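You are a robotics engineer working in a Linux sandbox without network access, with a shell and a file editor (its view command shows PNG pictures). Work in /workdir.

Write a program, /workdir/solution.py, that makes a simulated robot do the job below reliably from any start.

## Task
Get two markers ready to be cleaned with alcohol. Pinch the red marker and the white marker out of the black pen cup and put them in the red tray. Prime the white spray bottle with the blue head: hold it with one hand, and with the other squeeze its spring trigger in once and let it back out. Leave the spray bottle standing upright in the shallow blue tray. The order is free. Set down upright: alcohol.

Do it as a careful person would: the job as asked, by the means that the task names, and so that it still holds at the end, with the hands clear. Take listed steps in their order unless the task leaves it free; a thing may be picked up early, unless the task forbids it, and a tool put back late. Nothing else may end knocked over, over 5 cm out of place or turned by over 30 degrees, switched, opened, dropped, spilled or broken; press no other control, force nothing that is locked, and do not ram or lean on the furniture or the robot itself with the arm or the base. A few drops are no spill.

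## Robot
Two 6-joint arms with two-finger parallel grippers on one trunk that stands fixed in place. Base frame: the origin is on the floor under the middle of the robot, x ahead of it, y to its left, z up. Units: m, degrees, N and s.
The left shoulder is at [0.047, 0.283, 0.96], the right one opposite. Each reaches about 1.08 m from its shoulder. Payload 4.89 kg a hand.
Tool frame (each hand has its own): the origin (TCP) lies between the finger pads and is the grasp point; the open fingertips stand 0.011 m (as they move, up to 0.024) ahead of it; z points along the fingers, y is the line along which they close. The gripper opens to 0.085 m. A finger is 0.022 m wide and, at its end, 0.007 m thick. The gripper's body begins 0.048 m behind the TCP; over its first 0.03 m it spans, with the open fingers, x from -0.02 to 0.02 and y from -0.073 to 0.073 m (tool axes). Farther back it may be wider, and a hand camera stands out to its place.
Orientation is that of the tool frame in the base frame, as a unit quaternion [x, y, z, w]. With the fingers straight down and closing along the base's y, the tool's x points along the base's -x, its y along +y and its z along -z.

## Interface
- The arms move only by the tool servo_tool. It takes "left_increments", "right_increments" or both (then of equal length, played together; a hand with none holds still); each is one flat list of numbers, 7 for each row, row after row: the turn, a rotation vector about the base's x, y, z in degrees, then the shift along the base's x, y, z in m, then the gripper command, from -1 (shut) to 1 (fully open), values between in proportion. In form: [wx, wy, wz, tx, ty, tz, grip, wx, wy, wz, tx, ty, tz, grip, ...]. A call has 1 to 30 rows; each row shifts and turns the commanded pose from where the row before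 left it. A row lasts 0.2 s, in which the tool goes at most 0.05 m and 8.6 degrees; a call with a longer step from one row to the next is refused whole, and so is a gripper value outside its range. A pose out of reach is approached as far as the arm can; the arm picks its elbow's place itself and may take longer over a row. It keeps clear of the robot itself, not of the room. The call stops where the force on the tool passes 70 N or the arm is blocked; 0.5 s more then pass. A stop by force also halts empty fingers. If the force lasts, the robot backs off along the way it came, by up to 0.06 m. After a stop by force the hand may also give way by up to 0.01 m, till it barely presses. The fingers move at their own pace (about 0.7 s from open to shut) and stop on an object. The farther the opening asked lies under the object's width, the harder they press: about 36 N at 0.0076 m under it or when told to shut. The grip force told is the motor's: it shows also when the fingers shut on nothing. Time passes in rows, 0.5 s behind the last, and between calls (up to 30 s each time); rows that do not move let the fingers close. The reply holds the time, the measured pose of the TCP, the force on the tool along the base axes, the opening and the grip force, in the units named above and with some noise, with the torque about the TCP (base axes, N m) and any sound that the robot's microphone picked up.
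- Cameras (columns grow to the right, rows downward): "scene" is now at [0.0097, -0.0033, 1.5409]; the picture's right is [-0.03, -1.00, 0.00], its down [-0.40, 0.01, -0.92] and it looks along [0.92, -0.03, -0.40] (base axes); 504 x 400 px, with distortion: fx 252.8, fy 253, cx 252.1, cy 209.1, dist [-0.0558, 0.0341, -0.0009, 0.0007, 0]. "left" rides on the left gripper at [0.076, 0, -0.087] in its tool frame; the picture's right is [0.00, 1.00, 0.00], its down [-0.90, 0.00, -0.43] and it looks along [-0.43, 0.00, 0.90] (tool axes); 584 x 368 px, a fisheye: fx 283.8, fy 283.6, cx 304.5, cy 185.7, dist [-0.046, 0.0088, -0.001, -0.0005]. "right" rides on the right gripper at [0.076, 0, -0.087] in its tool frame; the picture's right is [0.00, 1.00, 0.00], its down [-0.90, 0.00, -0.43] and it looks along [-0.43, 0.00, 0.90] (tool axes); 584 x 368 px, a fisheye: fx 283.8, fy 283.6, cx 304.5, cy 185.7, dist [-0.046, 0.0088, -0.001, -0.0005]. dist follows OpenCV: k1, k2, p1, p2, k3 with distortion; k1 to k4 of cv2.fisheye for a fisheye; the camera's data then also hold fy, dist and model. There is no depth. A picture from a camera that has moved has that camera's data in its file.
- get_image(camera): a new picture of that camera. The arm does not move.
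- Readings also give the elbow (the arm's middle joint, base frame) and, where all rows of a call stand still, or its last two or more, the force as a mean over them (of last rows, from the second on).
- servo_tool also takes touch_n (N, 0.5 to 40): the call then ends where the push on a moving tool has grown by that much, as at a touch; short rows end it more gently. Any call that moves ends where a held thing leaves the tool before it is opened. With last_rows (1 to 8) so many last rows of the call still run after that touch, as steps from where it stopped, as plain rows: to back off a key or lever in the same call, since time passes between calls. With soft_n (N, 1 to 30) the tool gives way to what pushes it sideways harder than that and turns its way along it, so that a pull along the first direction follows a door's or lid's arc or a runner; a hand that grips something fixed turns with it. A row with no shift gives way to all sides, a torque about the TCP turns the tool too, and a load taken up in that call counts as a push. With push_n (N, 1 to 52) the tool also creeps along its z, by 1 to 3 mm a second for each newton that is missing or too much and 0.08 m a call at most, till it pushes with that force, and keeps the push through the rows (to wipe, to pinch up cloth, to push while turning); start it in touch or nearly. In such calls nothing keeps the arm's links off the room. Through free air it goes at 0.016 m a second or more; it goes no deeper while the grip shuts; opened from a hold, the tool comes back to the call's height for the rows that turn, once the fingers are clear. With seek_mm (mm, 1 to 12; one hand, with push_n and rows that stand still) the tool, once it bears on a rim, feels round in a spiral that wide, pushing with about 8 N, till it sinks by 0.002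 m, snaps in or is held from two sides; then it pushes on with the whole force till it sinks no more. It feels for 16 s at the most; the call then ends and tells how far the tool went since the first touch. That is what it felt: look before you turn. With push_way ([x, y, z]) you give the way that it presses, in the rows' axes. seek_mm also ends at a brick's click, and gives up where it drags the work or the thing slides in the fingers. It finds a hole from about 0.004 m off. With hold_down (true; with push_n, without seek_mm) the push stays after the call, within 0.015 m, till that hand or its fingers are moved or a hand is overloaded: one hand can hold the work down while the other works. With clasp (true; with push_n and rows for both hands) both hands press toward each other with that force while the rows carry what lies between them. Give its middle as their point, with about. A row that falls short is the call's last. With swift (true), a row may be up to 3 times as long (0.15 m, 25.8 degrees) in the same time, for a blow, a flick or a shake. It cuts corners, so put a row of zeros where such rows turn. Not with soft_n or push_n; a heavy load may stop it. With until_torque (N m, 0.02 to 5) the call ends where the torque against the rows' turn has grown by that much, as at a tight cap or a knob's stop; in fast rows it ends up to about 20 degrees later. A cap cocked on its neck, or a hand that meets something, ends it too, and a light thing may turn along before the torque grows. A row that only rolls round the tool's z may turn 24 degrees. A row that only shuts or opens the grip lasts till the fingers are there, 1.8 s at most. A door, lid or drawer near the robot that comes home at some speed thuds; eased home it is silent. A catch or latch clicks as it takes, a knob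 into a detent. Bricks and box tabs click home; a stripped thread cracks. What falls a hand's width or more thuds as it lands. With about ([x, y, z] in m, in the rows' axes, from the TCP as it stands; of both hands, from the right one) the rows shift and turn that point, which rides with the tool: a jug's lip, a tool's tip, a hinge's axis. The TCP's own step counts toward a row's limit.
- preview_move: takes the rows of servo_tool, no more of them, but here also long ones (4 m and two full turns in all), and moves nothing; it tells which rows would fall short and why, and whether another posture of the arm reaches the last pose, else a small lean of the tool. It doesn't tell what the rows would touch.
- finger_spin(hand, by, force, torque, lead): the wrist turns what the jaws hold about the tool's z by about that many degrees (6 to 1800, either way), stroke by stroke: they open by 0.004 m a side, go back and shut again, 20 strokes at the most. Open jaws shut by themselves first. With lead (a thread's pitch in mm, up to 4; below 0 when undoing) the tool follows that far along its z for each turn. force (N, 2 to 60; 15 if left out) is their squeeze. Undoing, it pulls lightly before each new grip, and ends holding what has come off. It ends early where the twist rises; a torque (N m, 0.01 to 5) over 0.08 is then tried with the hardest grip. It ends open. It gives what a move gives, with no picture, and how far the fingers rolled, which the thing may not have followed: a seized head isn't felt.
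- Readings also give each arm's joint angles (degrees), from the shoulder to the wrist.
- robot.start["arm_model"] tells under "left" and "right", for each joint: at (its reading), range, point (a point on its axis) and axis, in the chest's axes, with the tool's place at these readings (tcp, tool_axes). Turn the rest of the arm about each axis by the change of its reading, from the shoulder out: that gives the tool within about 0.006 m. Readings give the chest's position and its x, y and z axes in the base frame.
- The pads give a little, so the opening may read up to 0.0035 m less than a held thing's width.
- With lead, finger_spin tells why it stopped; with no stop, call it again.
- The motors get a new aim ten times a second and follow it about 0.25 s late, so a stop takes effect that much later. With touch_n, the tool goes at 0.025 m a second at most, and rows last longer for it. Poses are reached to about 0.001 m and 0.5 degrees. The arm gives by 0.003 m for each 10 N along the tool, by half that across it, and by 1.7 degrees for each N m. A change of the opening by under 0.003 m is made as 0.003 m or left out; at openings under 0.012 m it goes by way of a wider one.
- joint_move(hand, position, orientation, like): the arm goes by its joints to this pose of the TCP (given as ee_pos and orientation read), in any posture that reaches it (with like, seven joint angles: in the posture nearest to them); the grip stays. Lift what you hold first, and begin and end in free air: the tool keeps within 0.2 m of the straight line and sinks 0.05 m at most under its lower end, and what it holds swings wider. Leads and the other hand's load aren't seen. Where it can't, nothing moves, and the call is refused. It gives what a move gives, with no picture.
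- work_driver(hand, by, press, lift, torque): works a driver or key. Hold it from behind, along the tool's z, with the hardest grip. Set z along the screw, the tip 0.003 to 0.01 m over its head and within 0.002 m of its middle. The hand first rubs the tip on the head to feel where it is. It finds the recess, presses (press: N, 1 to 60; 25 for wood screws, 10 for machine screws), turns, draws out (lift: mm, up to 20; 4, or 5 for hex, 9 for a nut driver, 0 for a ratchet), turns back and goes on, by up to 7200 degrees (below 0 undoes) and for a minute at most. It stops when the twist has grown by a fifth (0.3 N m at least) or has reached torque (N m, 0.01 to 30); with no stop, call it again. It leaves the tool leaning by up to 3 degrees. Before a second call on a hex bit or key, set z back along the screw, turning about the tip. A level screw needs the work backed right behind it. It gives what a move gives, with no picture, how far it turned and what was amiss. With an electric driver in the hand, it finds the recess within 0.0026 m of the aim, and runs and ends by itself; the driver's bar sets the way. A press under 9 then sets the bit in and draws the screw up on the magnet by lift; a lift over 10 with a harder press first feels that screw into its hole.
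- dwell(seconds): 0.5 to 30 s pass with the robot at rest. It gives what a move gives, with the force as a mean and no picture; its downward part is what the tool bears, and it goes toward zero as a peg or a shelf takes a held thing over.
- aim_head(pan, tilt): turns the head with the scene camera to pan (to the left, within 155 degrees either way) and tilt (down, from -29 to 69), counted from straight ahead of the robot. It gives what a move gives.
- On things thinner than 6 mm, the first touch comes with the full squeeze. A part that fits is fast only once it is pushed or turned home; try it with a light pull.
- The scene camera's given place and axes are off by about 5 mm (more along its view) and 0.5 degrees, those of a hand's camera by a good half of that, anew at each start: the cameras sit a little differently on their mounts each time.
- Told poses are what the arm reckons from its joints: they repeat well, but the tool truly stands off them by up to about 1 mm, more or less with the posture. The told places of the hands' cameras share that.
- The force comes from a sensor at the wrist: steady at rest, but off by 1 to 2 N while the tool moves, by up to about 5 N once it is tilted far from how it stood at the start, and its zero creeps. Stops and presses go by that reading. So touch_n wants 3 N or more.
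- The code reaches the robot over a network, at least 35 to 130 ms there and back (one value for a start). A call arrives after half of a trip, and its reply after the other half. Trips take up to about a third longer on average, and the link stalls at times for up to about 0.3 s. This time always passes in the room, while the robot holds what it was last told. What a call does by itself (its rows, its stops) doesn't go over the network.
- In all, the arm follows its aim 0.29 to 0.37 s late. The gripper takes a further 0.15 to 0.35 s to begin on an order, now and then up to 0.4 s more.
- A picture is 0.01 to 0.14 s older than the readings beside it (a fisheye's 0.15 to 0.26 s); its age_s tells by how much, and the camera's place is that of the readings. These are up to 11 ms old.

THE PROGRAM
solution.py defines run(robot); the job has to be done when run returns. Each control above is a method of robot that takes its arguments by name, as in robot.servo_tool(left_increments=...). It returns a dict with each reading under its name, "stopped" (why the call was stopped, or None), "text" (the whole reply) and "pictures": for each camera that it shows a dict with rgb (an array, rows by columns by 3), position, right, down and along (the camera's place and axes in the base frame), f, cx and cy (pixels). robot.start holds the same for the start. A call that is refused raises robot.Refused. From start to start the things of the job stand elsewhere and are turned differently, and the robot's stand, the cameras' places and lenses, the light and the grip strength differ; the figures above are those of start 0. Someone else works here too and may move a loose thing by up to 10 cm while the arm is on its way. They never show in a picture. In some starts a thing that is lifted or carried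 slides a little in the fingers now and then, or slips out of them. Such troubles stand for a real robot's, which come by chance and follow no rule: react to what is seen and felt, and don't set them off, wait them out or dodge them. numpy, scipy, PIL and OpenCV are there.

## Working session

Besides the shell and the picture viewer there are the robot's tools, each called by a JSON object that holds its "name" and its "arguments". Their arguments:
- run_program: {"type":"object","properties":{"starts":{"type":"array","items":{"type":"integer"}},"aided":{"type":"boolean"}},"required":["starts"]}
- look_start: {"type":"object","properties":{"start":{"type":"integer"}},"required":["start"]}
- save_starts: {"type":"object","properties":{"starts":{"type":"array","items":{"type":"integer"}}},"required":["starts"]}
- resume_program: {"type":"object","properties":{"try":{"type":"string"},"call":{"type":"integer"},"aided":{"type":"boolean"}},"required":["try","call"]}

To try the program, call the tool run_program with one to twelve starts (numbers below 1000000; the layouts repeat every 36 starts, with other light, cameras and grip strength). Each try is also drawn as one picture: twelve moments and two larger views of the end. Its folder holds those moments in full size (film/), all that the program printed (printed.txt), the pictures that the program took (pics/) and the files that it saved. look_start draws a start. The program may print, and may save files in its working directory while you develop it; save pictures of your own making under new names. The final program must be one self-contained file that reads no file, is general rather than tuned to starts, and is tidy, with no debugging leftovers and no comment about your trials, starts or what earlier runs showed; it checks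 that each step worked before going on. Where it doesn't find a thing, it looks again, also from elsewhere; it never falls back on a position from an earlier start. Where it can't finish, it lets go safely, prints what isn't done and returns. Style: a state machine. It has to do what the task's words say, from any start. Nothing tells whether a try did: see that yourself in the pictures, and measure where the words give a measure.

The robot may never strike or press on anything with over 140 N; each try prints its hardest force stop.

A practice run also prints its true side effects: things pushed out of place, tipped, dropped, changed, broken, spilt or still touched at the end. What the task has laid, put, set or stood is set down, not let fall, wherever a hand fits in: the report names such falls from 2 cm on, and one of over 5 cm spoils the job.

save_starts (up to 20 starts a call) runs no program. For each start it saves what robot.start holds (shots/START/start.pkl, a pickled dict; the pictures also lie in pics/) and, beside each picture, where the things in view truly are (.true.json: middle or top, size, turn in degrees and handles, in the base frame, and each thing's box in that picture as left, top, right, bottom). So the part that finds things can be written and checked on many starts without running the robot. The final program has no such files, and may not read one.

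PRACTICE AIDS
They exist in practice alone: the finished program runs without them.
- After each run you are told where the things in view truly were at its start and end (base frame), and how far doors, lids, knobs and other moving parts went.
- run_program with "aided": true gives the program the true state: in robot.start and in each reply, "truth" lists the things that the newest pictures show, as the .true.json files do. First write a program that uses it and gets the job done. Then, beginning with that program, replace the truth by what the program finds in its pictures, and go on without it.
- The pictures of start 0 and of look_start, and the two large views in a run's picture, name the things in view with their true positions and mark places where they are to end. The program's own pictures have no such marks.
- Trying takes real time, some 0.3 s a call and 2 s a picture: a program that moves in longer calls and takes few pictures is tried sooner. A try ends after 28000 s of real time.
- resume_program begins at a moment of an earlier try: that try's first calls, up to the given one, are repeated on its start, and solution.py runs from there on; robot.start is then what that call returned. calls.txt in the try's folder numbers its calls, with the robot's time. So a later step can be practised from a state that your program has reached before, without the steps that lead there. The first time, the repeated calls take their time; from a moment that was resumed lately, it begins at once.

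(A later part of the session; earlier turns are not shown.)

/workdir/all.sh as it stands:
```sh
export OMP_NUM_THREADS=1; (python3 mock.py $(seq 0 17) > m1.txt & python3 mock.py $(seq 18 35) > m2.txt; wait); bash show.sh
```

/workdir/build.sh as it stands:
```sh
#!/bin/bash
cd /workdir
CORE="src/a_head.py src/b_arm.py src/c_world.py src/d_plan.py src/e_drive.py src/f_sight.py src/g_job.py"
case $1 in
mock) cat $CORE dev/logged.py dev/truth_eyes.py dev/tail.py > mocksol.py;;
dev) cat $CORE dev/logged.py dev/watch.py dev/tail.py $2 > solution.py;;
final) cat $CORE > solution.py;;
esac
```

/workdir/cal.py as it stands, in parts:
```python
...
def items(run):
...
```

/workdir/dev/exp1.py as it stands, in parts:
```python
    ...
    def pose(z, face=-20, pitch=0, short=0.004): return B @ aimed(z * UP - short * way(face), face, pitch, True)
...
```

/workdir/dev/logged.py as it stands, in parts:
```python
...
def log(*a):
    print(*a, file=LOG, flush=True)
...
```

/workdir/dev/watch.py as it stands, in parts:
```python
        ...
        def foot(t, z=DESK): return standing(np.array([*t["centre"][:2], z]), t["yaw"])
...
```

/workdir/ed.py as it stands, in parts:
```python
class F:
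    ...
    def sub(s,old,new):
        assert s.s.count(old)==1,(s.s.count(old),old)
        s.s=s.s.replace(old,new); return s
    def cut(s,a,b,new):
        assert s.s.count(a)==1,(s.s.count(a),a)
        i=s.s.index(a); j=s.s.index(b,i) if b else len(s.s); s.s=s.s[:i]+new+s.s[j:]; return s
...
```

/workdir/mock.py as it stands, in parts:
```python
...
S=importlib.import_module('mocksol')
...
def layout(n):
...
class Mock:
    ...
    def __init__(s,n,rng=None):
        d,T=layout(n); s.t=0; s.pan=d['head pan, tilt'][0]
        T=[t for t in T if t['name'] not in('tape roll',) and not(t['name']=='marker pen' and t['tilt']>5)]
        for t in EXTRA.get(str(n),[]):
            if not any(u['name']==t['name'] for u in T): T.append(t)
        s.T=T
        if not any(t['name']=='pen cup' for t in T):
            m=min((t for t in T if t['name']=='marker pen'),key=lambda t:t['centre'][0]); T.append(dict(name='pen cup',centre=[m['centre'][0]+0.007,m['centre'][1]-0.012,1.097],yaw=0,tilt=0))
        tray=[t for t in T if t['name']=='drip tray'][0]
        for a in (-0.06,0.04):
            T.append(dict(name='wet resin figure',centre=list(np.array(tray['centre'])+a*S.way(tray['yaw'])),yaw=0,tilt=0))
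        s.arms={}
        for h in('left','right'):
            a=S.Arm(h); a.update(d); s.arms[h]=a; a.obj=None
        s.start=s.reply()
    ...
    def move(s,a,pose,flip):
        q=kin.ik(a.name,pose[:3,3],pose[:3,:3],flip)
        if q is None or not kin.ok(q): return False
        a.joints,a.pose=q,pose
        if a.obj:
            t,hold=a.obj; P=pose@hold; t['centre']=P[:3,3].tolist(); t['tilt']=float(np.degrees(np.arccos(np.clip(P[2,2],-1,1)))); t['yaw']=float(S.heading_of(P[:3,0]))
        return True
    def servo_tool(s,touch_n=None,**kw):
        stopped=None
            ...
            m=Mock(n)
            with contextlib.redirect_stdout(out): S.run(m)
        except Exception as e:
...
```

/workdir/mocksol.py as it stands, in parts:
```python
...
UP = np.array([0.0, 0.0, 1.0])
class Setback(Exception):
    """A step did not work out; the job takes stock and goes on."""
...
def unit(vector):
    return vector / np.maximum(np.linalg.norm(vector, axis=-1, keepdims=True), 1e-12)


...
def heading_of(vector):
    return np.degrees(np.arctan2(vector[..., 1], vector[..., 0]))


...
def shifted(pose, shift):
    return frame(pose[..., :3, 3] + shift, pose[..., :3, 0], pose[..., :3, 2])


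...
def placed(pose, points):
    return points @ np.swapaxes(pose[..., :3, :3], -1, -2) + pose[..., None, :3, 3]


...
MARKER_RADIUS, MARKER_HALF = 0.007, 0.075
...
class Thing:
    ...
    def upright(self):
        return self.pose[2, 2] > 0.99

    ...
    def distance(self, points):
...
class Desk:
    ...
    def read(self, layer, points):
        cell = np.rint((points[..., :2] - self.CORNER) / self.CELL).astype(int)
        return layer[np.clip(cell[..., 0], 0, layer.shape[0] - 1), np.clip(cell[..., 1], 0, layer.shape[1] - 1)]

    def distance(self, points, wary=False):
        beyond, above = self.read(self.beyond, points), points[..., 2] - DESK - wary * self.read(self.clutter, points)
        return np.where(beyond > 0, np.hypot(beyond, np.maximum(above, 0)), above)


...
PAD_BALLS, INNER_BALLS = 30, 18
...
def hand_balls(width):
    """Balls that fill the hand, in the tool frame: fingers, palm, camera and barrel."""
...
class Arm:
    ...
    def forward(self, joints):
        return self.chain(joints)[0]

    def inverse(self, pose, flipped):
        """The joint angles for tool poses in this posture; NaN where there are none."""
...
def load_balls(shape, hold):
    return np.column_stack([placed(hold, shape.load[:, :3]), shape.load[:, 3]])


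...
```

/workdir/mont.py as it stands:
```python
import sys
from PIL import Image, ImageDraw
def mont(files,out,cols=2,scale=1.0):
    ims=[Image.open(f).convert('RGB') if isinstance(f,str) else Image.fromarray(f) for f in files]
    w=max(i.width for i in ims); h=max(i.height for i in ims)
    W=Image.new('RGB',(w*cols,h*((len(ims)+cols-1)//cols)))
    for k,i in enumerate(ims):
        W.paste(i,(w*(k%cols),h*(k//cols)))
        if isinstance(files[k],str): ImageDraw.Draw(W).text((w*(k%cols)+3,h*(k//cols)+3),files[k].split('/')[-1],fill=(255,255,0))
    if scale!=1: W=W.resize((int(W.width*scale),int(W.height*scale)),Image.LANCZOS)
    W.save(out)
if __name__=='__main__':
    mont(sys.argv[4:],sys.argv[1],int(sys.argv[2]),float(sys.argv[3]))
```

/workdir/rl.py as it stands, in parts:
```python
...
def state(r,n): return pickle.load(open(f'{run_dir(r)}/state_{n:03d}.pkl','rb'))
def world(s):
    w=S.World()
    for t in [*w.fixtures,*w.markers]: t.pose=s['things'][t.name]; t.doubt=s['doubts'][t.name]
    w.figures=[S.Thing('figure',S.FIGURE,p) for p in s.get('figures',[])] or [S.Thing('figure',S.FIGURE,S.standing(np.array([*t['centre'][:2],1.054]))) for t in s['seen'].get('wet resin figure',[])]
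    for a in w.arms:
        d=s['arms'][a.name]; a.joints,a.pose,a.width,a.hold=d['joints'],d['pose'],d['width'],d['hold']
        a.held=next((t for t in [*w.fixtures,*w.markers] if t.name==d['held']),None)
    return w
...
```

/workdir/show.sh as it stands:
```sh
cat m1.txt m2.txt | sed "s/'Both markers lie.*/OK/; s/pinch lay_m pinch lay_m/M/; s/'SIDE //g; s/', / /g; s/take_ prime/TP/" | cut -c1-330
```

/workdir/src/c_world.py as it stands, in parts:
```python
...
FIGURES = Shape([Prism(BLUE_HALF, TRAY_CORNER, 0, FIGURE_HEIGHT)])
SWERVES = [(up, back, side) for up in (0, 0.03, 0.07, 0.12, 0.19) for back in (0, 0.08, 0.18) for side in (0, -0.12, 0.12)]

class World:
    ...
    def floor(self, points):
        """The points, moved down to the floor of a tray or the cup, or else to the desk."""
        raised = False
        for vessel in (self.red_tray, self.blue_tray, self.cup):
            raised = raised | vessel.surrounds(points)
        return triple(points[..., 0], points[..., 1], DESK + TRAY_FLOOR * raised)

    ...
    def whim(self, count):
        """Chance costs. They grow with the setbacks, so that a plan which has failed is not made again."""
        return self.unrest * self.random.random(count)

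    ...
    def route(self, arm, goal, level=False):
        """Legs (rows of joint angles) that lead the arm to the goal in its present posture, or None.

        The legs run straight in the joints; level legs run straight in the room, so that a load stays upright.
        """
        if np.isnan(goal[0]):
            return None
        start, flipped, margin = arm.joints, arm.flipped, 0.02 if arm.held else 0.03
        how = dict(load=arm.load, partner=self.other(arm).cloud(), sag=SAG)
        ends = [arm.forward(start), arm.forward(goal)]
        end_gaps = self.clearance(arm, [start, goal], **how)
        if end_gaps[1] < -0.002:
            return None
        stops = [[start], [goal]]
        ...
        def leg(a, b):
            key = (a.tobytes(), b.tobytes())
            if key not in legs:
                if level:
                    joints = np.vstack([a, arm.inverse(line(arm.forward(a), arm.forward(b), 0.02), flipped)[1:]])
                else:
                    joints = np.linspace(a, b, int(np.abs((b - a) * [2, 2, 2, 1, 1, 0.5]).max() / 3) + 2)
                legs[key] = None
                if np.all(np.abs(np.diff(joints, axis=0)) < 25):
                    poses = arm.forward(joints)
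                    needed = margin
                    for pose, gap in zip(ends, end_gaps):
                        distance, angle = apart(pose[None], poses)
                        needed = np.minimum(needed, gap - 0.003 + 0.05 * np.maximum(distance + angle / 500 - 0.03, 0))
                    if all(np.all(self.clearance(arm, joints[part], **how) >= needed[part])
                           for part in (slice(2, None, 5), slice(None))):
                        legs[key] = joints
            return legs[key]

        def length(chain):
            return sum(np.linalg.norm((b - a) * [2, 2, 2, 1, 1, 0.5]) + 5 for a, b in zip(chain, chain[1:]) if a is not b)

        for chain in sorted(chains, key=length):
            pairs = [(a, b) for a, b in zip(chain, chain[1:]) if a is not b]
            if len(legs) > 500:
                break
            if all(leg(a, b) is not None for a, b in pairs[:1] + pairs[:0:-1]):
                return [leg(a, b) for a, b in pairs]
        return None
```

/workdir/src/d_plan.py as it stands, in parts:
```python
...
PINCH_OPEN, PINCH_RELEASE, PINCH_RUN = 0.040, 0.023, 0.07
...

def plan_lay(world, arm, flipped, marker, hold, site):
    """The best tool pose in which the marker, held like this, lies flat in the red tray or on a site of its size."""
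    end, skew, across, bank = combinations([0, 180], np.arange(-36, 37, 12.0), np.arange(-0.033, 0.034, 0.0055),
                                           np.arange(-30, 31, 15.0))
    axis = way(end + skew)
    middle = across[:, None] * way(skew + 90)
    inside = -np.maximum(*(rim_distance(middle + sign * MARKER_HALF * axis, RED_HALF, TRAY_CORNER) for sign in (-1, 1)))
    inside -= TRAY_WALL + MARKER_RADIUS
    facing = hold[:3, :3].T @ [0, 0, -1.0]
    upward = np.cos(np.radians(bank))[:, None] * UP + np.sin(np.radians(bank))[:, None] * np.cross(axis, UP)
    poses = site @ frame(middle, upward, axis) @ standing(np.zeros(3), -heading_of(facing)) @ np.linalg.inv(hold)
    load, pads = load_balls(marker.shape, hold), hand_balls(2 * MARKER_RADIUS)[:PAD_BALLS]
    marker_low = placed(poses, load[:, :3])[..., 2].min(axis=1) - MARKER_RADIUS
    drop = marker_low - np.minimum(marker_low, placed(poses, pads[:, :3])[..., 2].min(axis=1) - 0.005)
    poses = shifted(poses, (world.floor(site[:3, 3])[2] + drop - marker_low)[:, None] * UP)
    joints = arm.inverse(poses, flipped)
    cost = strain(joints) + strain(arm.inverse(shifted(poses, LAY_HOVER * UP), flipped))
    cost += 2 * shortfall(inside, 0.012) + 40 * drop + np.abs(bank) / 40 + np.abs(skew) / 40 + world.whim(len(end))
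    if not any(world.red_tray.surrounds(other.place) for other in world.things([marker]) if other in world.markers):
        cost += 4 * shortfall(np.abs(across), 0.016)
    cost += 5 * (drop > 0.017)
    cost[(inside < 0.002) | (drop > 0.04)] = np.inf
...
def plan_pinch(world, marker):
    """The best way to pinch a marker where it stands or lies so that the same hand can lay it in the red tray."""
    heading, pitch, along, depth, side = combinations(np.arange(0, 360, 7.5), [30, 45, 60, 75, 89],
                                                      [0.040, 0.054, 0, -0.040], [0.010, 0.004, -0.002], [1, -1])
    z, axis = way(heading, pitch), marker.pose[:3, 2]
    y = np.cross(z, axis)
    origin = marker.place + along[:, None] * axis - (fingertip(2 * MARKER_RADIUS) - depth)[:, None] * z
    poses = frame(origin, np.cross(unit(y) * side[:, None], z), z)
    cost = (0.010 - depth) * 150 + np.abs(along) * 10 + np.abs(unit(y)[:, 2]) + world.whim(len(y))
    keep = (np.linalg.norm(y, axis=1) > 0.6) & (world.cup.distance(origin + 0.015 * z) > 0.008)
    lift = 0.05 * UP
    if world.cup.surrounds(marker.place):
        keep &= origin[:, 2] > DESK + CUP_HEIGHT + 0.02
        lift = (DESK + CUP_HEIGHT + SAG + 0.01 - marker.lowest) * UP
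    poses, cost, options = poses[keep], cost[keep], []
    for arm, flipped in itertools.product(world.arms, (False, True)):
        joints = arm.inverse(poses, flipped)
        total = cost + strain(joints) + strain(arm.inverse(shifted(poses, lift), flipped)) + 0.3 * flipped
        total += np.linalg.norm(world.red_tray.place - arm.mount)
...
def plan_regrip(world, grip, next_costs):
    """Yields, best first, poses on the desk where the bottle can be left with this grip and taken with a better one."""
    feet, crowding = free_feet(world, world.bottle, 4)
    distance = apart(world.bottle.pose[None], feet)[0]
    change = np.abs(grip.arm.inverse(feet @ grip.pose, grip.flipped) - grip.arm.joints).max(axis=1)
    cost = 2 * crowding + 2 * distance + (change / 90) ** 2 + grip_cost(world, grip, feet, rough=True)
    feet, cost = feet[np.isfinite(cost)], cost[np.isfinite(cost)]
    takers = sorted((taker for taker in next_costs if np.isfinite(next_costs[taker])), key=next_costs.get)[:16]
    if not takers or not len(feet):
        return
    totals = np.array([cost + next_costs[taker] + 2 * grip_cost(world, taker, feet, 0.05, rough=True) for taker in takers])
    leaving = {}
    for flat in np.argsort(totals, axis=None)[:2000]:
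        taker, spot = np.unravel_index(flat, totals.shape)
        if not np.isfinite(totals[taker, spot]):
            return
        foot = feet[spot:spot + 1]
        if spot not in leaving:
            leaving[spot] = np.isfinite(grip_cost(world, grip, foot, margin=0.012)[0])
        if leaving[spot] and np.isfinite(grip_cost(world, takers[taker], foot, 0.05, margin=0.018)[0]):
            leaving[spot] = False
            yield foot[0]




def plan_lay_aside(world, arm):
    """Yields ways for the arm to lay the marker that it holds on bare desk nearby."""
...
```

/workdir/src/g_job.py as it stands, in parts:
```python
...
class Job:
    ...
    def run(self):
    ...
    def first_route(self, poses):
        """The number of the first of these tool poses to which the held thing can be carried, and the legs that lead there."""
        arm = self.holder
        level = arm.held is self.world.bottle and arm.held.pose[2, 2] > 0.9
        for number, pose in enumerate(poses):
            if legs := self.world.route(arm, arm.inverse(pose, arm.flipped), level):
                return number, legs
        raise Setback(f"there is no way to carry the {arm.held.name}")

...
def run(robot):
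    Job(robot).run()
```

View /workdir/v/a.png

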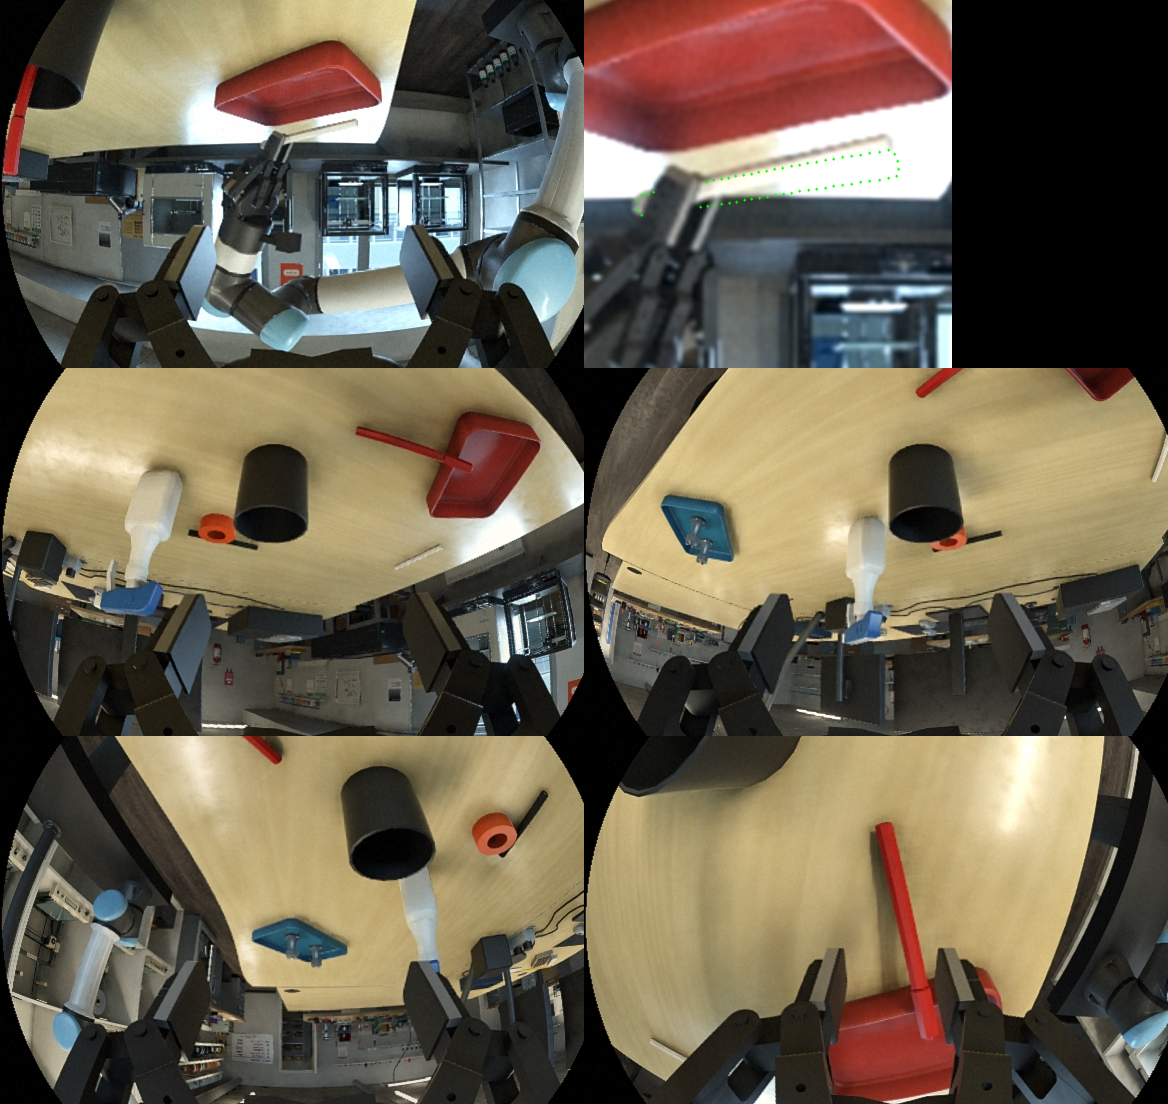

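```bash
cd /workdir && sed -n '/\[162\]/,/\[192\]/p' runs/011_start2/log.txt | cut -c1-220; grep -n "fell short" -B6 runs/011_start2/log.txt | cut -c1-220; python3 - <<'E'
from rl import *
r='011_start2'
for n in (168,187,205):
    s=state(r,n); w=world(s); a=w.arms[0]; print(a.pose, w.markers[0].pose[:3,3], s['truth'])
E
```

```text
  [162] servo_tool t=462.3 [('l', 21)] L[0.6414, 0.4899, 1.1988] 0.0851/0.1 R[0.3371, -0.3558, 1.4577] 0.0851/0.0 
  [163] servo_tool t=467.2 [('l', 21)] L[0.6903, 0.4319, 1.2182] 0.0851/0.1 R[0.3371, -0.3559, 1.4576] 0.0851/0.0 
  [164] get_image left
  * measure red marker [0.642, 0.404, 1.061] z[0.82, 0.57, 0.0] y35 0.54/1.00 ERR [-1, 1, 0] off 2
   cpu 1.2
== choose
   cpu 0.0
== pinch_marker
  [165] servo_tool t=471.0 [('l', 7)] L[0.6903, 0.4319, 1.2182] 0.0403/0.1 R[0.3371, -0.3559, 1.4576] 0.0851/0.0 
  [166] servo_tool t=477.0 [('l', 26)] L[0.7985, 0.5104, 1.1757] 0.0403/0.1 R[0.3372, -0.3559, 1.4576] 0.0851/0.0 
  [167] servo_tool t=482.9 [('l', 26)] L[0.8816, 0.5967, 1.1512] 0.0403/0.1 R[0.3372, -0.3558, 1.4576] 0.0851/0.1 
  [168] get_image left
  * moved? white marker False 0.91/1.00 d1
  [169] servo_tool t=487.0 [('l', 16)] L[0.9002, 0.5936, 1.0832] 0.0403/0.0 R[0.3371, -0.3558, 1.4577] 0.0851/0.0 
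  [170] servo_tool t=490.0 [('l', 7)] L[0.8997, 0.5932, 1.0868] 0.0/30.1 R[0.3369, -0.356, 1.4577] 0.0851/0.0 
        marker pe [0.908, 0.591, 1.057] y-91.0 t89 
  [171] servo_tool t=493.1 [('l', 7)] L[0.8996, 0.5931, 1.0871] 0.0399/0.0 R[0.3371, -0.3558, 1.4576] 0.0851/0.1 
        marker pe [0.908, 0.582, 1.057] y91.0 t89 
SETBACK the fingers shut at 0.000 m, which is not the white marker
   cpu 0.2
== recover
  [172] servo_tool t=497.9 [('l', 20)] L[0.8766, 0.5976, 1.1714] 0.0399/0.0 R[0.3371, -0.3558, 1.4576] 0.0851/0.1 
   cpu 0.0
== survey
  [173] servo_tool t=504.2 [('l', 28)] L[0.3376, 0.3557, 1.4572] 0.0399/0.0 R[0.337, -0.3559, 1.4577] 0.0851/0.0 
  [174] aim_head t=505.3 [] L[0.3379, 0.3558, 1.4571] 0.0399/0.0 R[0.3371, -0.3558, 1.4576] 0.0851/0.1 
  [175] get_image scene
   cpu 0.3
== choose
   cpu 0.0
== measure
  [176] servo_tool t=508.5 [('l', 7)] L[0.3379, 0.3558, 1.4572] 0.0851/0.1 R[0.3371, -0.3558, 1.4576] 0.0851/0.1 
  [177] servo_tool t=513.6 [('l', 22)] L[0.8541, 0.5792, 1.2142] 0.0851/0.0 R[0.3371, -0.3558, 1.4576] 0.0851/0.1 
  [178] get_image left
  [179] servo_tool t=517.6 [('l', 15)] L[0.8792, 0.4894, 1.1861] 0.0851/0.0 R[0.3372, -0.3559, 1.4576] 0.0851/0.0 
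  [180] get_image left
  [181] servo_tool t=522.5 [('l', 20)] L[0.8004, 0.5845, 1.3222] 0.0851/0.2 R[0.3372, -0.3558, 1.4576] 0.0851/0.1 
  [182] servo_tool t=525.5 [('l', 11)] L[0.8307, 0.7253, 1.1319] 0.0851/0.0 R[0.3372, -0.3558, 1.4576] 0.0851/0.1 
  [183] get_image left
  * measure white marker [0.907, 0.583, 1.057] z[1.0, 0.01, 0.0] y0 0.66/1.00 ERR [-1, 1, 0] off 1
   cpu 1.2
== choose
   cpu 0.0
== pinch_marker
  [184] servo_tool t=529.3 [('l', 7)] L[0.8307, 0.7249, 1.1317] 0.0399/0.1 R[0.3371, -0.3558, 1.4576] 0.0851/0.1 
  [185] servo_tool t=534.9 [('l', 24)] L[0.858, 0.7008, 1.1511] 0.0399/0.0 R[0.3371, -0.356, 1.4576] 0.0851/0.0 
  [186] servo_tool t=537.2 [('l', 8)] L[0.8823, 0.583, 1.1509] 0.0399/0.0 R[0.3371, -0.3559, 1.4576] 0.0851/0.1 
  [187] get_image left
  * moved? white marker False 0.85/1.00 d1
  [188] servo_tool t=541.4 [('l', 16)] L[0.9, 0.5838, 1.0833] 0.0399/0.1 R[0.3371, -0.3558, 1.4576] 0.0851/0.0 
  [189] servo_tool t=544.3 [('l', 7)] L[0.8998, 0.5827, 1.0868] 0.0/30.3 R[0.3369, -0.356, 1.4577] 0.0851/0.0 
  [190] servo_tool t=547.4 [('l', 7)] L[0.8997, 0.5826, 1.087] 0.0399/0.1 R[0.3371, -0.3558, 1.4576] 0.0851/0.1 
        marker pe [0.908, 0.583, 1.057] y91.0 t89 
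SETBACK the fingers shut at 0.000 m, which is not the white marker
   cpu 0.2
== recover
  [191] servo_tool t=552.2 [('l', 20)] L[0.8775, 0.5833, 1.1709] 0.0399/0.0 R[0.3371, -0.3559, 1.4576] 0.0851/0.1 
   cpu 0.0
== survey
  [192] servo_tool t=557.7 [('l', 24)] L[0.3373, 0.3557, 1.4573] 0.0399/0.1 R[0.3371, -0.3558, 1.4576] 0.0851/0.0 
560-  [283] servo_tool t=812.7 [('l', 7)] L[0.3376, 0.3558, 1.4583] 0.0851/0.1 R[0.3371, -0.3558, 1.4576] 0.0851/0.0 
561-  [284] servo_tool t=817.9 [('l', 22)] L[0.8271, 0.588, 1.2023] 0.0851/0.0 R[0.3371, -0.3558, 1.4576] 0.0851/0.0 
562-  [285] get_image left
563-  [286] servo_tool t=822.8 [('l', 20)] L[0.8764, 0.4546, 1.1795] 0.0851/0.0 R[0.3371, -0.3559, 1.4576] 0.0851/0.1 
564-  [287] get_image left
565-  [288] servo_tool t=829.2 [('l', 30)] L[0.8699, 0.4274, 1.1439] 0.0851/0.0 R[0.3371, -0.3558, 1.4577] 0.0851/0.1 
566:SETBACK the left arm did not arrive: it fell short
[[ 0.966 -0.006  0.258  0.882]
 [ 0.002 -1.    -0.03   0.597]
 [ 0.258  0.029 -0.966  1.151]
 [ 0.     0.     0.     1.   ]] [0.907 0.593 1.057] [{'name': 'alcohol sprayer', 'centre': [0.904, 0.023, 1.156], 'size': [0.098, 0.05, 0.212], 'yaw': 115.0, 'tilt': 0, 'foot_top_z': [1.05, 1.262]}, {'name': 'alcohol sprayer trigger', 'centre': [0.917, -0.004, 1.217], 'handles': [[0.92, -0.011, 1.211], [0.92, -0.011, 1.211]], 'moves': 'turns', 'axis': [0.9, 0.43, 0.0], 'pivot': [0.915, -0.001, 1.235], 'now': -0.0, 'shut_open': [0.0, 20.0]}, {'name': 'drip tray', 'top': [0.717, -0.282, 1.054], 'size': [0.232, 0.132], 'yaw': 128.0}, {'name': 'marker pen', 'centre': [0.643, 0.403, 1.061], 'size': [0.014, 0.014, 0.15], 'yaw': -56.0, 'tilt': 89, 'foot_top_z': [1.05, 1.071]}, {'name': 'red tray', 'centre': [0.634, 0.42, 1.067], 'size': [0.2, 0.13, 0.035], 'yaw': -145.0, 'tilt': 0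, 'foot_top_z': [1.05, 1.085]}, {'name': 'marker pen', 'centre': [0.908, 0.592, 1.057], 'size': [0.014, 0.014, 0.15], 'yaw': -91.0, 'tilt': 89, 'foot_top_z': [1.046, 1.067]}, {'name': 'pen cup', 'centre': [0.81, 0.18, 1.097], 'size': [0.09, 0.09, 0.095], 'yaw': 0.0, 'tilt': 0, 'foot_top_z': [1.05, 1.145]}]
[[-0.966 -0.001  0.26   0.882]
 [-0.003  1.    -0.004  0.583]
 [-0.26  -0.004 -0.966  1.151]
 [ 0.     0.     0.     1.   ]] [0.907 0.583 1.057] [{'name': 'alcohol sprayer', 'centre': [0.904, 0.023, 1.156], 'size': [0.098, 0.05, 0.212], 'yaw': 115.0, 'tilt': 0, 'foot_top_z': [1.05, 1.262]}, {'name': 'alcohol sprayer trigger', 'centre': [0.917, -0.004, 1.217], 'handles': [[0.92, -0.011, 1.211], [0.92, -0.011, 1.211]], 'moves': 'turns', 'axis': [0.9, 0.43, 0.0], 'pivot': [0.915, -0.001, 1.235], 'now': -0.0, 'shut_open': [0.0, 20.0]}, {'name': 'drip tray', 'top': [0.717, -0.282, 1.054], 'size': [0.232, 0.132], 'yaw': 128.0}, {'name': 'marker pen', 'centre': [0.643, 0.403, 1.061], 'size': [0.014, 0.014, 0.15], 'yaw': -56.0, 'tilt': 89, 'foot_top_z': [1.05, 1.071]}, {'name': 'red tray', 'centre': [0.634, 0.42, 1.067], 'size': [0.2, 0.13, 0.035], 'yaw': -145.0, 'tilt': 0, 'foot_top_z': [1.05, 1.085]}, {'name': 'marker pen', 'centre': [0.908, 0.582, 1.057], 'size': [0.014, 0.014, 0.15], 'yaw': 91.0, 'tilt': 89, 'foot_top_z': [1.046, 1.067]}, {'name': 'pen cup', 'centre': [0.81, 0.18, 1.097], 'size': [0.09, 0.09, 0.095], 'yaw': 0.0, 'tilt': 0, 'foot_top_z': [1.05, 1.145]}]
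[[-0.967 -0.011  0.256  0.882]
 [-0.02   0.999 -0.032  0.587]
 [-0.256 -0.036 -0.966  1.151]
 [ 0.     0.     0.     1.   ]] [0.907 0.584 1.057] [{'name': 'alcohol sprayer', 'centre': [0.904, 0.023, 1.156], 'size': [0.098, 0.05, 0.212], 'yaw': 115.0, 'tilt': 0, 'foot_top_z': [1.05, 1.262]}, {'name': 'alcohol sprayer trigger', 'centre': [0.917, -0.004, 1.217], 'handles': [[0.92, -0.011, 1.211], [0.92, -0.011, 1.211]], 'moves': 'turns', 'axis': [0.9, 0.43, 0.0], 'pivot': [0.915, -0.001, 1.235], 'now': -0.0, 'shut_open': [0.0, 20.0]}, {'name': 'drip tray', 'top': [0.717, -0.282, 1.054], 'size': [0.232, 0.132], 'yaw': 128.0}, {'name': 'marker pen', 'centre': [0.643, 0.403, 1.061], 'size': [0.014, 0.014, 0.15], 'yaw': -56.0, 'tilt': 89, 'foot_top_z': [1.05, 1.071]}, {'name': 'red tray', 'centre': [0.634, 0.42, 1.067], 'size': [0.2, 0.13, 0.035], 'yaw': -145.0, 'tilt': 0, 'foot_top_z': [1.05, 1.085]}, {'name': 'marker pen', 'centre': [0.908, 0.583, 1.057], 'size': [0.014, 0.014, 0.15], 'yaw': 91.0, 'tilt': 89, 'foot_top_z': [1.046, 1.067]}, {'name': 'pen cup', 'centre': [0.81, 0.18, 1.097], 'size': [0.09, 0.09, 0.095], 'yaw': 0.0, 'tilt': 0, 'foot_top_z': [1.05, 1.145]}]
```

```bash
cd /workdir && grep -n "829.2\|822.8" runs/011_start2/calls.txt | cut -c1-600; sed -n '/\[286\]/,/\[293\]/p' runs/011_start2/log.txt | cut -c1-200; python3 - <<'E'
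from rl import *
r='011_start2'
for n in (287,291):
    s=state(r,n); print(s['arms']['left']['joints'])
E
ls runs/011_start2 | grep -v state; head -5 runs/011_start2/calls.txt | cut -c1-300
```

```text
286:286 822.8 s servo_tool
288:288 829.2 s servo_tool
  [286] servo_tool t=822.8 [('l', 20)] L[0.8764, 0.4546, 1.1795] 0.0851/0.0 R[0.3371, -0.3559, 1.4576] 0.0851/0.1 
  [287] get_image left
  [288] servo_tool t=829.2 [('l', 30)] L[0.8699, 0.4274, 1.1439] 0.0851/0.0 R[0.3371, -0.3558, 1.4577] 0.0851/0.1 
SETBACK the left arm did not arrive: it fell short
   cpu 0.3
== recover
   cpu 0.0
== survey
  [289] servo_tool t=834.5 [('l', 23)] L[0.3372, 0.3562, 1.4574] 0.0851/0.2 R[0.3372, -0.3559, 1.4576] 0.0851/0.2 
  [290] aim_head t=835.6 [] L[0.3373, 0.3563, 1.4573] 0.0851/0.1 R[0.3371, -0.3558, 1.4576] 0.0851/0.1 
  [291] get_image scene
   cpu 0.3
== choose
   cpu 0.0
== measure
  [292] servo_tool t=841.2 [('l', 22)] L[0.8679, 0.528, 1.2143] 0.0851/0.0 R[0.3371, -0.3558, 1.4576] 0.0851/0.0 
  [293] get_image left
[  -1.2   43.1   36.5   93.   128.6 -110.7]
[-15.  -10.1  45.3  35.2  90.1  -0.2]
calls.txt
film
film.png
log.txt
pics
printed.txt
solution.py
1 4.9 s servo_tool
2 8.4 s servo_tool
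3 9.8 s aim_head
4 9.9 s get_image
5 11.3 s aim_head
```

```bash
cd /workdir && cat dev/truth_eyes.py; cat ed.py
```

```text
# ---- development only: perception from the true state
class Shot:
    def __init__(s, d): s.position = np.array(d["position"])
class Eyes:
    def __init__(s, robot, world):
        s.robot, s.world = robot, world
    def shoot(s, camera):
        return Shot(s.robot.get_image(camera=camera)["pictures"][camera])
    def true_pose(s, thing):
        seen = s.robot.seen; w = s.world
        def foot(t, z=DESK): return standing(np.array([*t["centre"][:2], z]), t["yaw"])
        if thing is w.bottle: return true_bottle(seen)
        if thing is w.red_tray: return foot(seen["red tray"][0])
        if thing is w.blue_tray: return foot(seen["drip tray"][0])
        if thing is w.cup: return foot(seen["pen cup"][0])
        ms = seen["marker pen"]
        if thing.doubt == SLIGHT and not thing.upright: return thing.pose
        ms = [t for t in ms if t["tilt"] < 5]
        d = np.array([-0.021, 0.012, 0]) @ standing(np.zeros(3), s.turn)[:3, :3].T
        return standing(np.array(max(ms, key=lambda t: np.dot(t["centre"], d) * (1 if thing.name[0] == "w" else -1))["centre"]))
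    def map_desk(s, pictures):
        w = s.world; cup = s.true_pose(w.cup)[:3, 3]
        s.turn = turn = -45 if cup[1] < -0.2 else 0
        P = (Desk.POINTS - cup) @ standing(np.zeros(3), turn)[:3, :3]
        top = (P[..., 0] > -0.29) & (P[..., 1] < 0.62) & (P[..., 0] < 0.9) & (P[..., 1] > -1.1)
        bare = top & (np.hypot(P[..., 0] - 0.21, P[..., 1] + 0.02) > 0.09) & (P[..., 0] < 0.5)
        w.desk = Desk(top, bare)
    def locate(s, thing, pictures): thing.pose, thing.doubt = s.true_pose(thing), ROUGH
    def measure(s, thing, pictures):
        log("   view", thing.name, [(round(float(np.linalg.norm(p.position - thing.middle)), 2), int(heading_of(thing.middle - p.position))) for p in pictures])
        thing.pose, thing.doubt = s.true_pose(thing), 0.0
        if thing is s.world.blue_tray:
            s.world.figures = [Thing("figure", FIGURE, standing(np.array([*t["centre"][:2], DESK + TRAY_FLOOR]))) for t in s.robot.seen["wet resin figure"]]
    def has_moved(s, thing, pictures, tolerance): return False
    def measure_hold(s, arm, pictures):
        d = arm.held.middle - pictures[0].position
        log(f"SIDE {np.linalg.norm(d):.2f}/{abs(unit(d) @ arm.pose[:3, 1]):.2f}")
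        return 0.0
class F:
    def __init__(s,p): s.p='/workdir/'+p; s.s=open(s.p).read()
    def sub(s,old,new):
        assert s.s.count(old)==1,(s.s.count(old),old)
        s.s=s.s.replace(old,new); return s
    def cut(s,a,b,new):
        assert s.s.count(a)==1,(s.s.count(a),a)
        i=s.s.index(a); j=s.s.index(b,i) if b else len(s.s); s.s=s.s[:i]+new+s.s[j:]; return s
    def __enter__(s): return s
    def __exit__(s,t,*a):
        if t is None: open(s.p,'w').write(s.s)
```

```bash
cd /workdir && python3 - <<'E'
from ed import F
with F('mock.py') as f:
    f.sub("""t['yaw']=float(S.heading_of(P[:3,0]))
""","""t['yaw']=float(S.heading_of(P[:3,0]))
            s.trace.setdefault(t['name'][0],[]).append(P[:3,3])
""")
    f.sub("d,T=layout(n); s.t=0;","d,T=layout(n); s.trace={}; s.t=0;")
    f.sub("with contextlib.redirect_stdout(out): S.run(m)","""with contextlib.redirect_stdout(out): job=S.run(m)
            d=job.world.desk
            out.write(' '.join('%s:h%.2f,e%.2f'%(k,np.array(v)[:,2].max()-1.05,d.read(d.beyond,np.array(v)).max()) for k,v in m.trace.items())+'\\n')""")
with F('dev/truth_eyes.py') as f:
    f.sub('''        log(f"SIDE {np.linalg.norm(d):.2f}/{abs(unit(d) @ arm.pose[:3, 1]):.2f}")
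''','')
E
./build.sh mock; time bash all.sh
```

```text
0 9s robot 387s M TP stand finis [OK
1 10s robot 401s M TP stand finis [OK
2 12s robot 457s M take_ put_a TP stand finis [OK
3 17s robot 438s M TP stand put_a take_ stand finis [OK
4 11s robot 458s M take_ put_a TP stand finis [OK
5 18s robot 492s M take_ put_a TP stand put_a take_ stand finis [OK
6 21s robot 534s M take_ put_a TP stand put_a take_ stand finis [OK
7 11s robot 437s M take_ put_a TP stand finis [OK
8 10s robot 370s M TP stand finis [OK
9 17s robot 455s M TP stand put_a take_ stand finis [OK
10 12s robot 445s M take_ put_a TP stand finis [OK
11 12s robot 459s M take_ put_a TP stand finis [OK
12 17s robot 518s M take_ put_a TP stand put_a take_ stand finis [OK
13 13s robot 467s M take_ put_a TP stand finis [OK
14 10s robot 354s M TP stand finis [OK
15 17s robot 448s M TP stand put_a take_ stand finis [OK
16 16s robot 458s M TP stand put_a take_ stand finis [OK
17 9s robot 365s M TP stand finis [OK
18 20s robot 453s M TP stand put_a take_ stand finis [OK
19 11s robot 462s M take_ put_a TP stand finis [OK
20 12s robot 460s M take_ put_a TP stand finis [OK
21 11s robot 464s M take_ put_a TP stand finis [OK
22 9s robot 381s M TP stand finis [OK
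23 11s robot 486s M take_ put_a TP stand finis [OK
24 10s robot 372s M TP stand finis [OK
25 12s robot 463s M take_ put_a TP stand finis [OK
26 10s robot 460s M take_ put_a TP stand finis [OK
27 13s robot 459s M take_ put_a TP stand finis [OK
28 11s robot 470s M take_ put_a TP stand finis [OK
29 16s robot 463s M TP stand put_a take_ stand finis [OK
30 10s robot 483s M take_ put_a TP stand finis [OK
31 9s robot 379s M TP stand finis [OK
32 10s robot 385s M TP stand finis [OK
33 12s robot 499s M take_ put_a TP stand finis [OK
34 16s robot 446s M TP stand put_a take_ stand finis [OK
35 13s robot 488s M take_ put_a TP stand finis [OK
real	4m2.559s
user	7m24.574s
sys	0m7.185s
```

```bash
cd /workdir && cat > show.sh <<'E'
cat m1.txt m2.txt | sed "s/'Both markers lie[^']*'/OK/; s/pinch lay_m pinch lay_m/M/; s/'//g; s/take_ prime/TP/" | cut -c1-230
E
bash show.sh | sed 's/.*OK, //' | tr '\n' ' ' | fold -w 200
```

```text
m:h0.33,e-0.21 a:h0.24,e-0.14] m:h0.34,e-0.28 a:h0.25,e-0.16] m:h0.41,e-0.10 a:h0.18,e-0.20] m:h0.41,e-0.08 a:h0.25,e-0.31] m:h0.28,e-0.23 a:h0.36,e-0.22] m:h0.29,e-0.21 a:h0.18,e-0.30] m:h0.41,e-0.10
 a:h0.22,e-0.21] m:h0.29,e-0.21 a:h0.30,e-0.18] m:h0.41,e-0.16 a:h0.25,e-0.13] m:h0.29,e-0.24 a:h0.25,e-0.15] m:h0.34,e-0.07 a:h0.30,e-0.13] m:h0.41,e-0.17 a:h0.29,e-0.11] m:h0.24,e-0.23 a:h0.27,e-0.1
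3] m:h0.34,e-0.24 a:h0.25,e-0.11] m:h0.40,e-0.21 a:h0.34,e-0.10] m:h0.33,e-0.20 a:h0.25,e-0.26] m:h0.29,e-0.13 a:h0.25,e-0.13] m:h0.41,e-0.26 a:h0.24,e-0.34] m:h0.29,e-0.14 a:h0.18,e-0.17] m:h0.33,e-0
.22 a:h0.25,e-0.22] m:h0.28,e-0.06 a:h0.25,e-0.27] m:h0.29,e-0.16 a:h0.25,e-0.27] m:h0.29,e-0.23 a:h0.24,e-0.29] m:h0.34,e-0.23 a:h0.25,e-0.25] m:h0.33,e-0.09 a:h0.25,e-0.17] m:h0.40,e-0.23 a:h0.25,e-
0.31] m:h0.41,e-0.22 a:h0.18,e-0.21] m:h0.29,e-0.08 a:h0.22,e-0.08] m:h0.40,e-0.24 a:h0.22,e-0.23] m:h0.29,e-0.17 a:h0.21,e-0.28] m:h0.33,e-0.28 a:h0.25,e-0.14] m:h0.29,e-0.28 a:h0.24,e-0.29] m:h0.41,
e-0.26 a:h0.25,e-0.21] m:h0.34,e-0.28 a:h0.25,e-0.17] m:h0.28,e-0.18 a:h0.25,e-0.25] m:h0.25,e-0.14 a:h0.25,e-0.13] 
```

```bash
cd /workdir && python3 - <<'E'
from ed import F
with F('src/c_world.py') as f:
    f.cut("        def length(chain):","        for chain in sorted(chains","""        def cost(chain):
            steps = np.linalg.norm(np.diff(chain, axis=0) * JOINT_WEIGHTS, axis=1)
            height = arm.forward(chain)[:, 2, 3].sum() if arm.held else 0.0
            return steps.sum() + 5 * np.count_nonzero(steps) + 1000 * height

""")
    f.sub("sorted(chains, key=length)","sorted(chains, key=cost)")
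    f.sub("(b - a) * [2, 2, 2, 1, 1, 0.5]).max()","(b - a) * JOINT_WEIGHTS).max()")
    f.sub("SWERVES = [","JOINT_WEIGHTS = np.array([2, 2, 2, 1, 1, 0.5])\nSWERVES = [")
    f.sub("""        The legs run straight in the joints; level legs run straight in the room, so that a load stays upright.
""","""        The legs run straight in the joints; level legs run straight in the room, so that a load stays upright.
        A load is carried no higher than it has to be.
""")
with F('src/g_job.py') as f:
    f.cut("        level = arm.held is self.world.bottle","        raise Setback(f\"there is no way to carry","""        upright = arm.held is self.world.bottle and arm.held.pose[2, 2] > 0.9
        for number, pose in enumerate(poses):
            for level in (True,) if upright else (True, False):
                if legs := self.world.route(arm, arm.inverse(pose, arm.flipped), level):
                    return number, legs
""")
with F('src/d_plan.py') as f:
    f.sub("[0.010, 0.004, -0.002], [1, -1])","[0.010, 0.004], [1, -1])")
    f.sub("""    cost = (0.010 - depth) * 150 + np.abs(along) * 10 + np.abs(unit(y)[:, 2]) + world.whim(len(y))
    keep = (np.linalg.norm(y, axis=1) > 0.6) & (world.cup.distance(origin + 0.015 * z) > 0.008)
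""","""    rise = np.maximum(world.floor(origin)[:, 2] + 0.0015 - lowest_pad(poses, 2 * MARKER_RADIUS, PINCH_OPEN), 0)
    poses = shifted(poses, rise[:, None] * UP)
    cost = (0.010 - depth + rise) * 150 + np.abs(along) * 10 + np.abs(unit(y)[:, 2]) + world.whim(len(y))
    keep = (np.linalg.norm(y, axis=1) > 0.6) & (world.cup.distance(origin + 0.015 * z) > 0.008) & (rise < depth - 0.001)
""")
    f.sub("""def plan_lay(world,""","""def lowest_pad(poses, *widths):
    \"\"\"The height of the fingertips' lowest point in these tool poses, at any of these openings.\"\"\"
    pads = np.vstack([hand_balls(width)[:PAD_BALLS] for width in widths])
    return np.min(placed(poses, pads[:, :3])[..., 2] - pads[:, 3], axis=1)


def plan_lay(world,""")
    f.sub("    load, pads = load_balls(marker.shape, hold), hand_balls(2 * MARKER_RADIUS)[:PAD_BALLS]\n","    load = load_balls(marker.shape, hold)\n")
    f.sub("drop = marker_low - np.minimum(marker_low, placed(poses, pads[:, :3])[..., 2].min(axis=1) - 0.005)","drop = np.maximum(marker_low - lowest_pad(poses, 2 * MARKER_RADIUS) + 0.001, 0)")
    f.sub("""            yield foot[0]




""","""            yield foot[0]


""")
E
./build.sh mock; time bash all.sh | cut -c1-150
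```

```text
0 11s robot 388s M TP stand finis [OK, m:h0.29,e-0.28 a:h0.24,e-0.14]
1 11s robot 405s M TP stand finis [OK, m:h0.29,e-0.28 a:h0.25,e-0.16]
2 12s robot 453s M take_ put_a TP stand finis [OK, m:h0.29,e-0.10 a:h0.18,e-0.20]
3 18s robot 435s M TP stand put_a take_ stand finis [OK, m:h0.29,e-0.08 a:h0.25,e-0.31]
4 12s robot 458s M take_ put_a TP stand finis [OK, m:h0.28,e-0.22 a:h0.18,e-0.22]
5 20s robot 492s M take_ put_a TP stand put_a take_ stand finis [OK, m:h0.29,e-0.24 a:h0.18,e-0.30]
6 22s robot 530s M take_ put_a TP stand put_a take_ stand finis [OK, m:h0.29,e-0.10 a:h0.22,e-0.21]
7 12s robot 438s M take_ put_a TP stand finis [OK, m:h0.25,e-0.21 a:h0.18,e-0.18]
8 10s robot 385s M TP stand finis [OK, m:h0.28,e-0.16 a:h0.25,e-0.13]
9 18s robot 459s M TP stand put_a take_ stand finis [OK, m:h0.25,e-0.24 a:h0.25,e-0.15]
10 12s robot 446s M take_ put_a TP stand finis [OK, m:h0.29,e-0.07 a:h0.18,e-0.10]
11 12s robot 459s M take_ put_a TP stand finis [OK, m:h0.24,e-0.17 a:h0.22,e-0.07]
12 17s robot 520s M take_ put_a TP stand put_a take_ stand finis [OK, m:h0.24,e-0.14 a:h0.24,e-0.11]
13 14s robot 468s M take_ put_a TP stand finis [OK, m:h0.29,e-0.28 a:h0.25,e-0.11]
14 10s robot 351s M TP stand finis [OK, m:h0.29,e-0.28 a:h0.18,e-0.10]
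15 18s robot 449s M TP stand put_a take_ stand finis [OK, m:h0.29,e-0.20 a:h0.25,e-0.26]
16 17s robot 457s M TP stand put_a take_ stand finis [OK, m:h0.29,e-0.13 a:h0.21,e-0.13]
17 9s robot 366s M TP stand finis [OK, m:h0.29,e-0.26 a:h0.24,e-0.34]
18 20s robot 448s M TP stand put_a take_ stand finis [OK, m:h0.29,e-0.22 a:h0.18,e-0.17]
19 12s robot 462s M take_ put_a TP stand finis [OK, m:h0.28,e-0.24 a:h0.25,e-0.22]
20 13s robot 461s M take_ put_a TP stand finis [OK, m:h0.24,e-0.06 a:h0.25,e-0.27]
21 13s robot 463s M take_ put_a TP stand finis [OK, m:h0.25,e-0.16 a:h0.25,e-0.27]
22 10s robot 381s M TP stand finis [OK, m:h0.29,e-0.23 a:h0.24,e-0.29]
23 12s robot 488s M take_ put_a TP stand finis [OK, m:h0.24,e-0.27 a:h0.25,e-0.25]
24 11s robot 371s M TP stand finis [OK, m:h0.25,e-0.09 a:h0.18,e-0.11]
25 12s robot 461s M take_ put_a TP stand finis [OK, m:h0.25,e-0.23 a:h0.25,e-0.31]
26 11s robot 460s M take_ put_a TP stand finis [OK, m:h0.28,e-0.28 a:h0.18,e-0.21]
27 13s robot 458s M take_ put_a TP stand finis [OK, m:h0.25,e-0.08 a:h0.18,e-0.01]
28 12s robot 470s M take_ put_a TP stand finis [OK, m:h0.25,e-0.23 a:h0.22,e-0.23]
29 17s robot 462s M TP stand put_a take_ stand finis [OK, m:h0.25,e-0.17 a:h0.18,e-0.28]
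30 11s robot 487s M take_ put_a TP stand finis [OK, m:h0.25,e-0.28 a:h0.25,e-0.14]
31 10s robot 379s M TP stand finis [OK, m:h0.29,e-0.28 a:h0.24,e-0.29]
32 10s robot 386s M TP stand finis [OK, m:h0.28,e-0.28 a:h0.25,e-0.21]
33 12s robot 502s M take_ put_a TP stand finis [OK, m:h0.29,e-0.28 a:h0.25,e-0.17]
34 17s robot 446s M TP stand put_a take_ stand finis [OK, m:h0.28,e-0.18 a:h0.25,e-0.25]
35 13s robot 488s M take_ put_a TP stand finis [OK, m:h0.25,e-0.28 a:h0.25,e-0.13]
real	4m16.783s
user	7m52.493s
sys	0m7.975s
```

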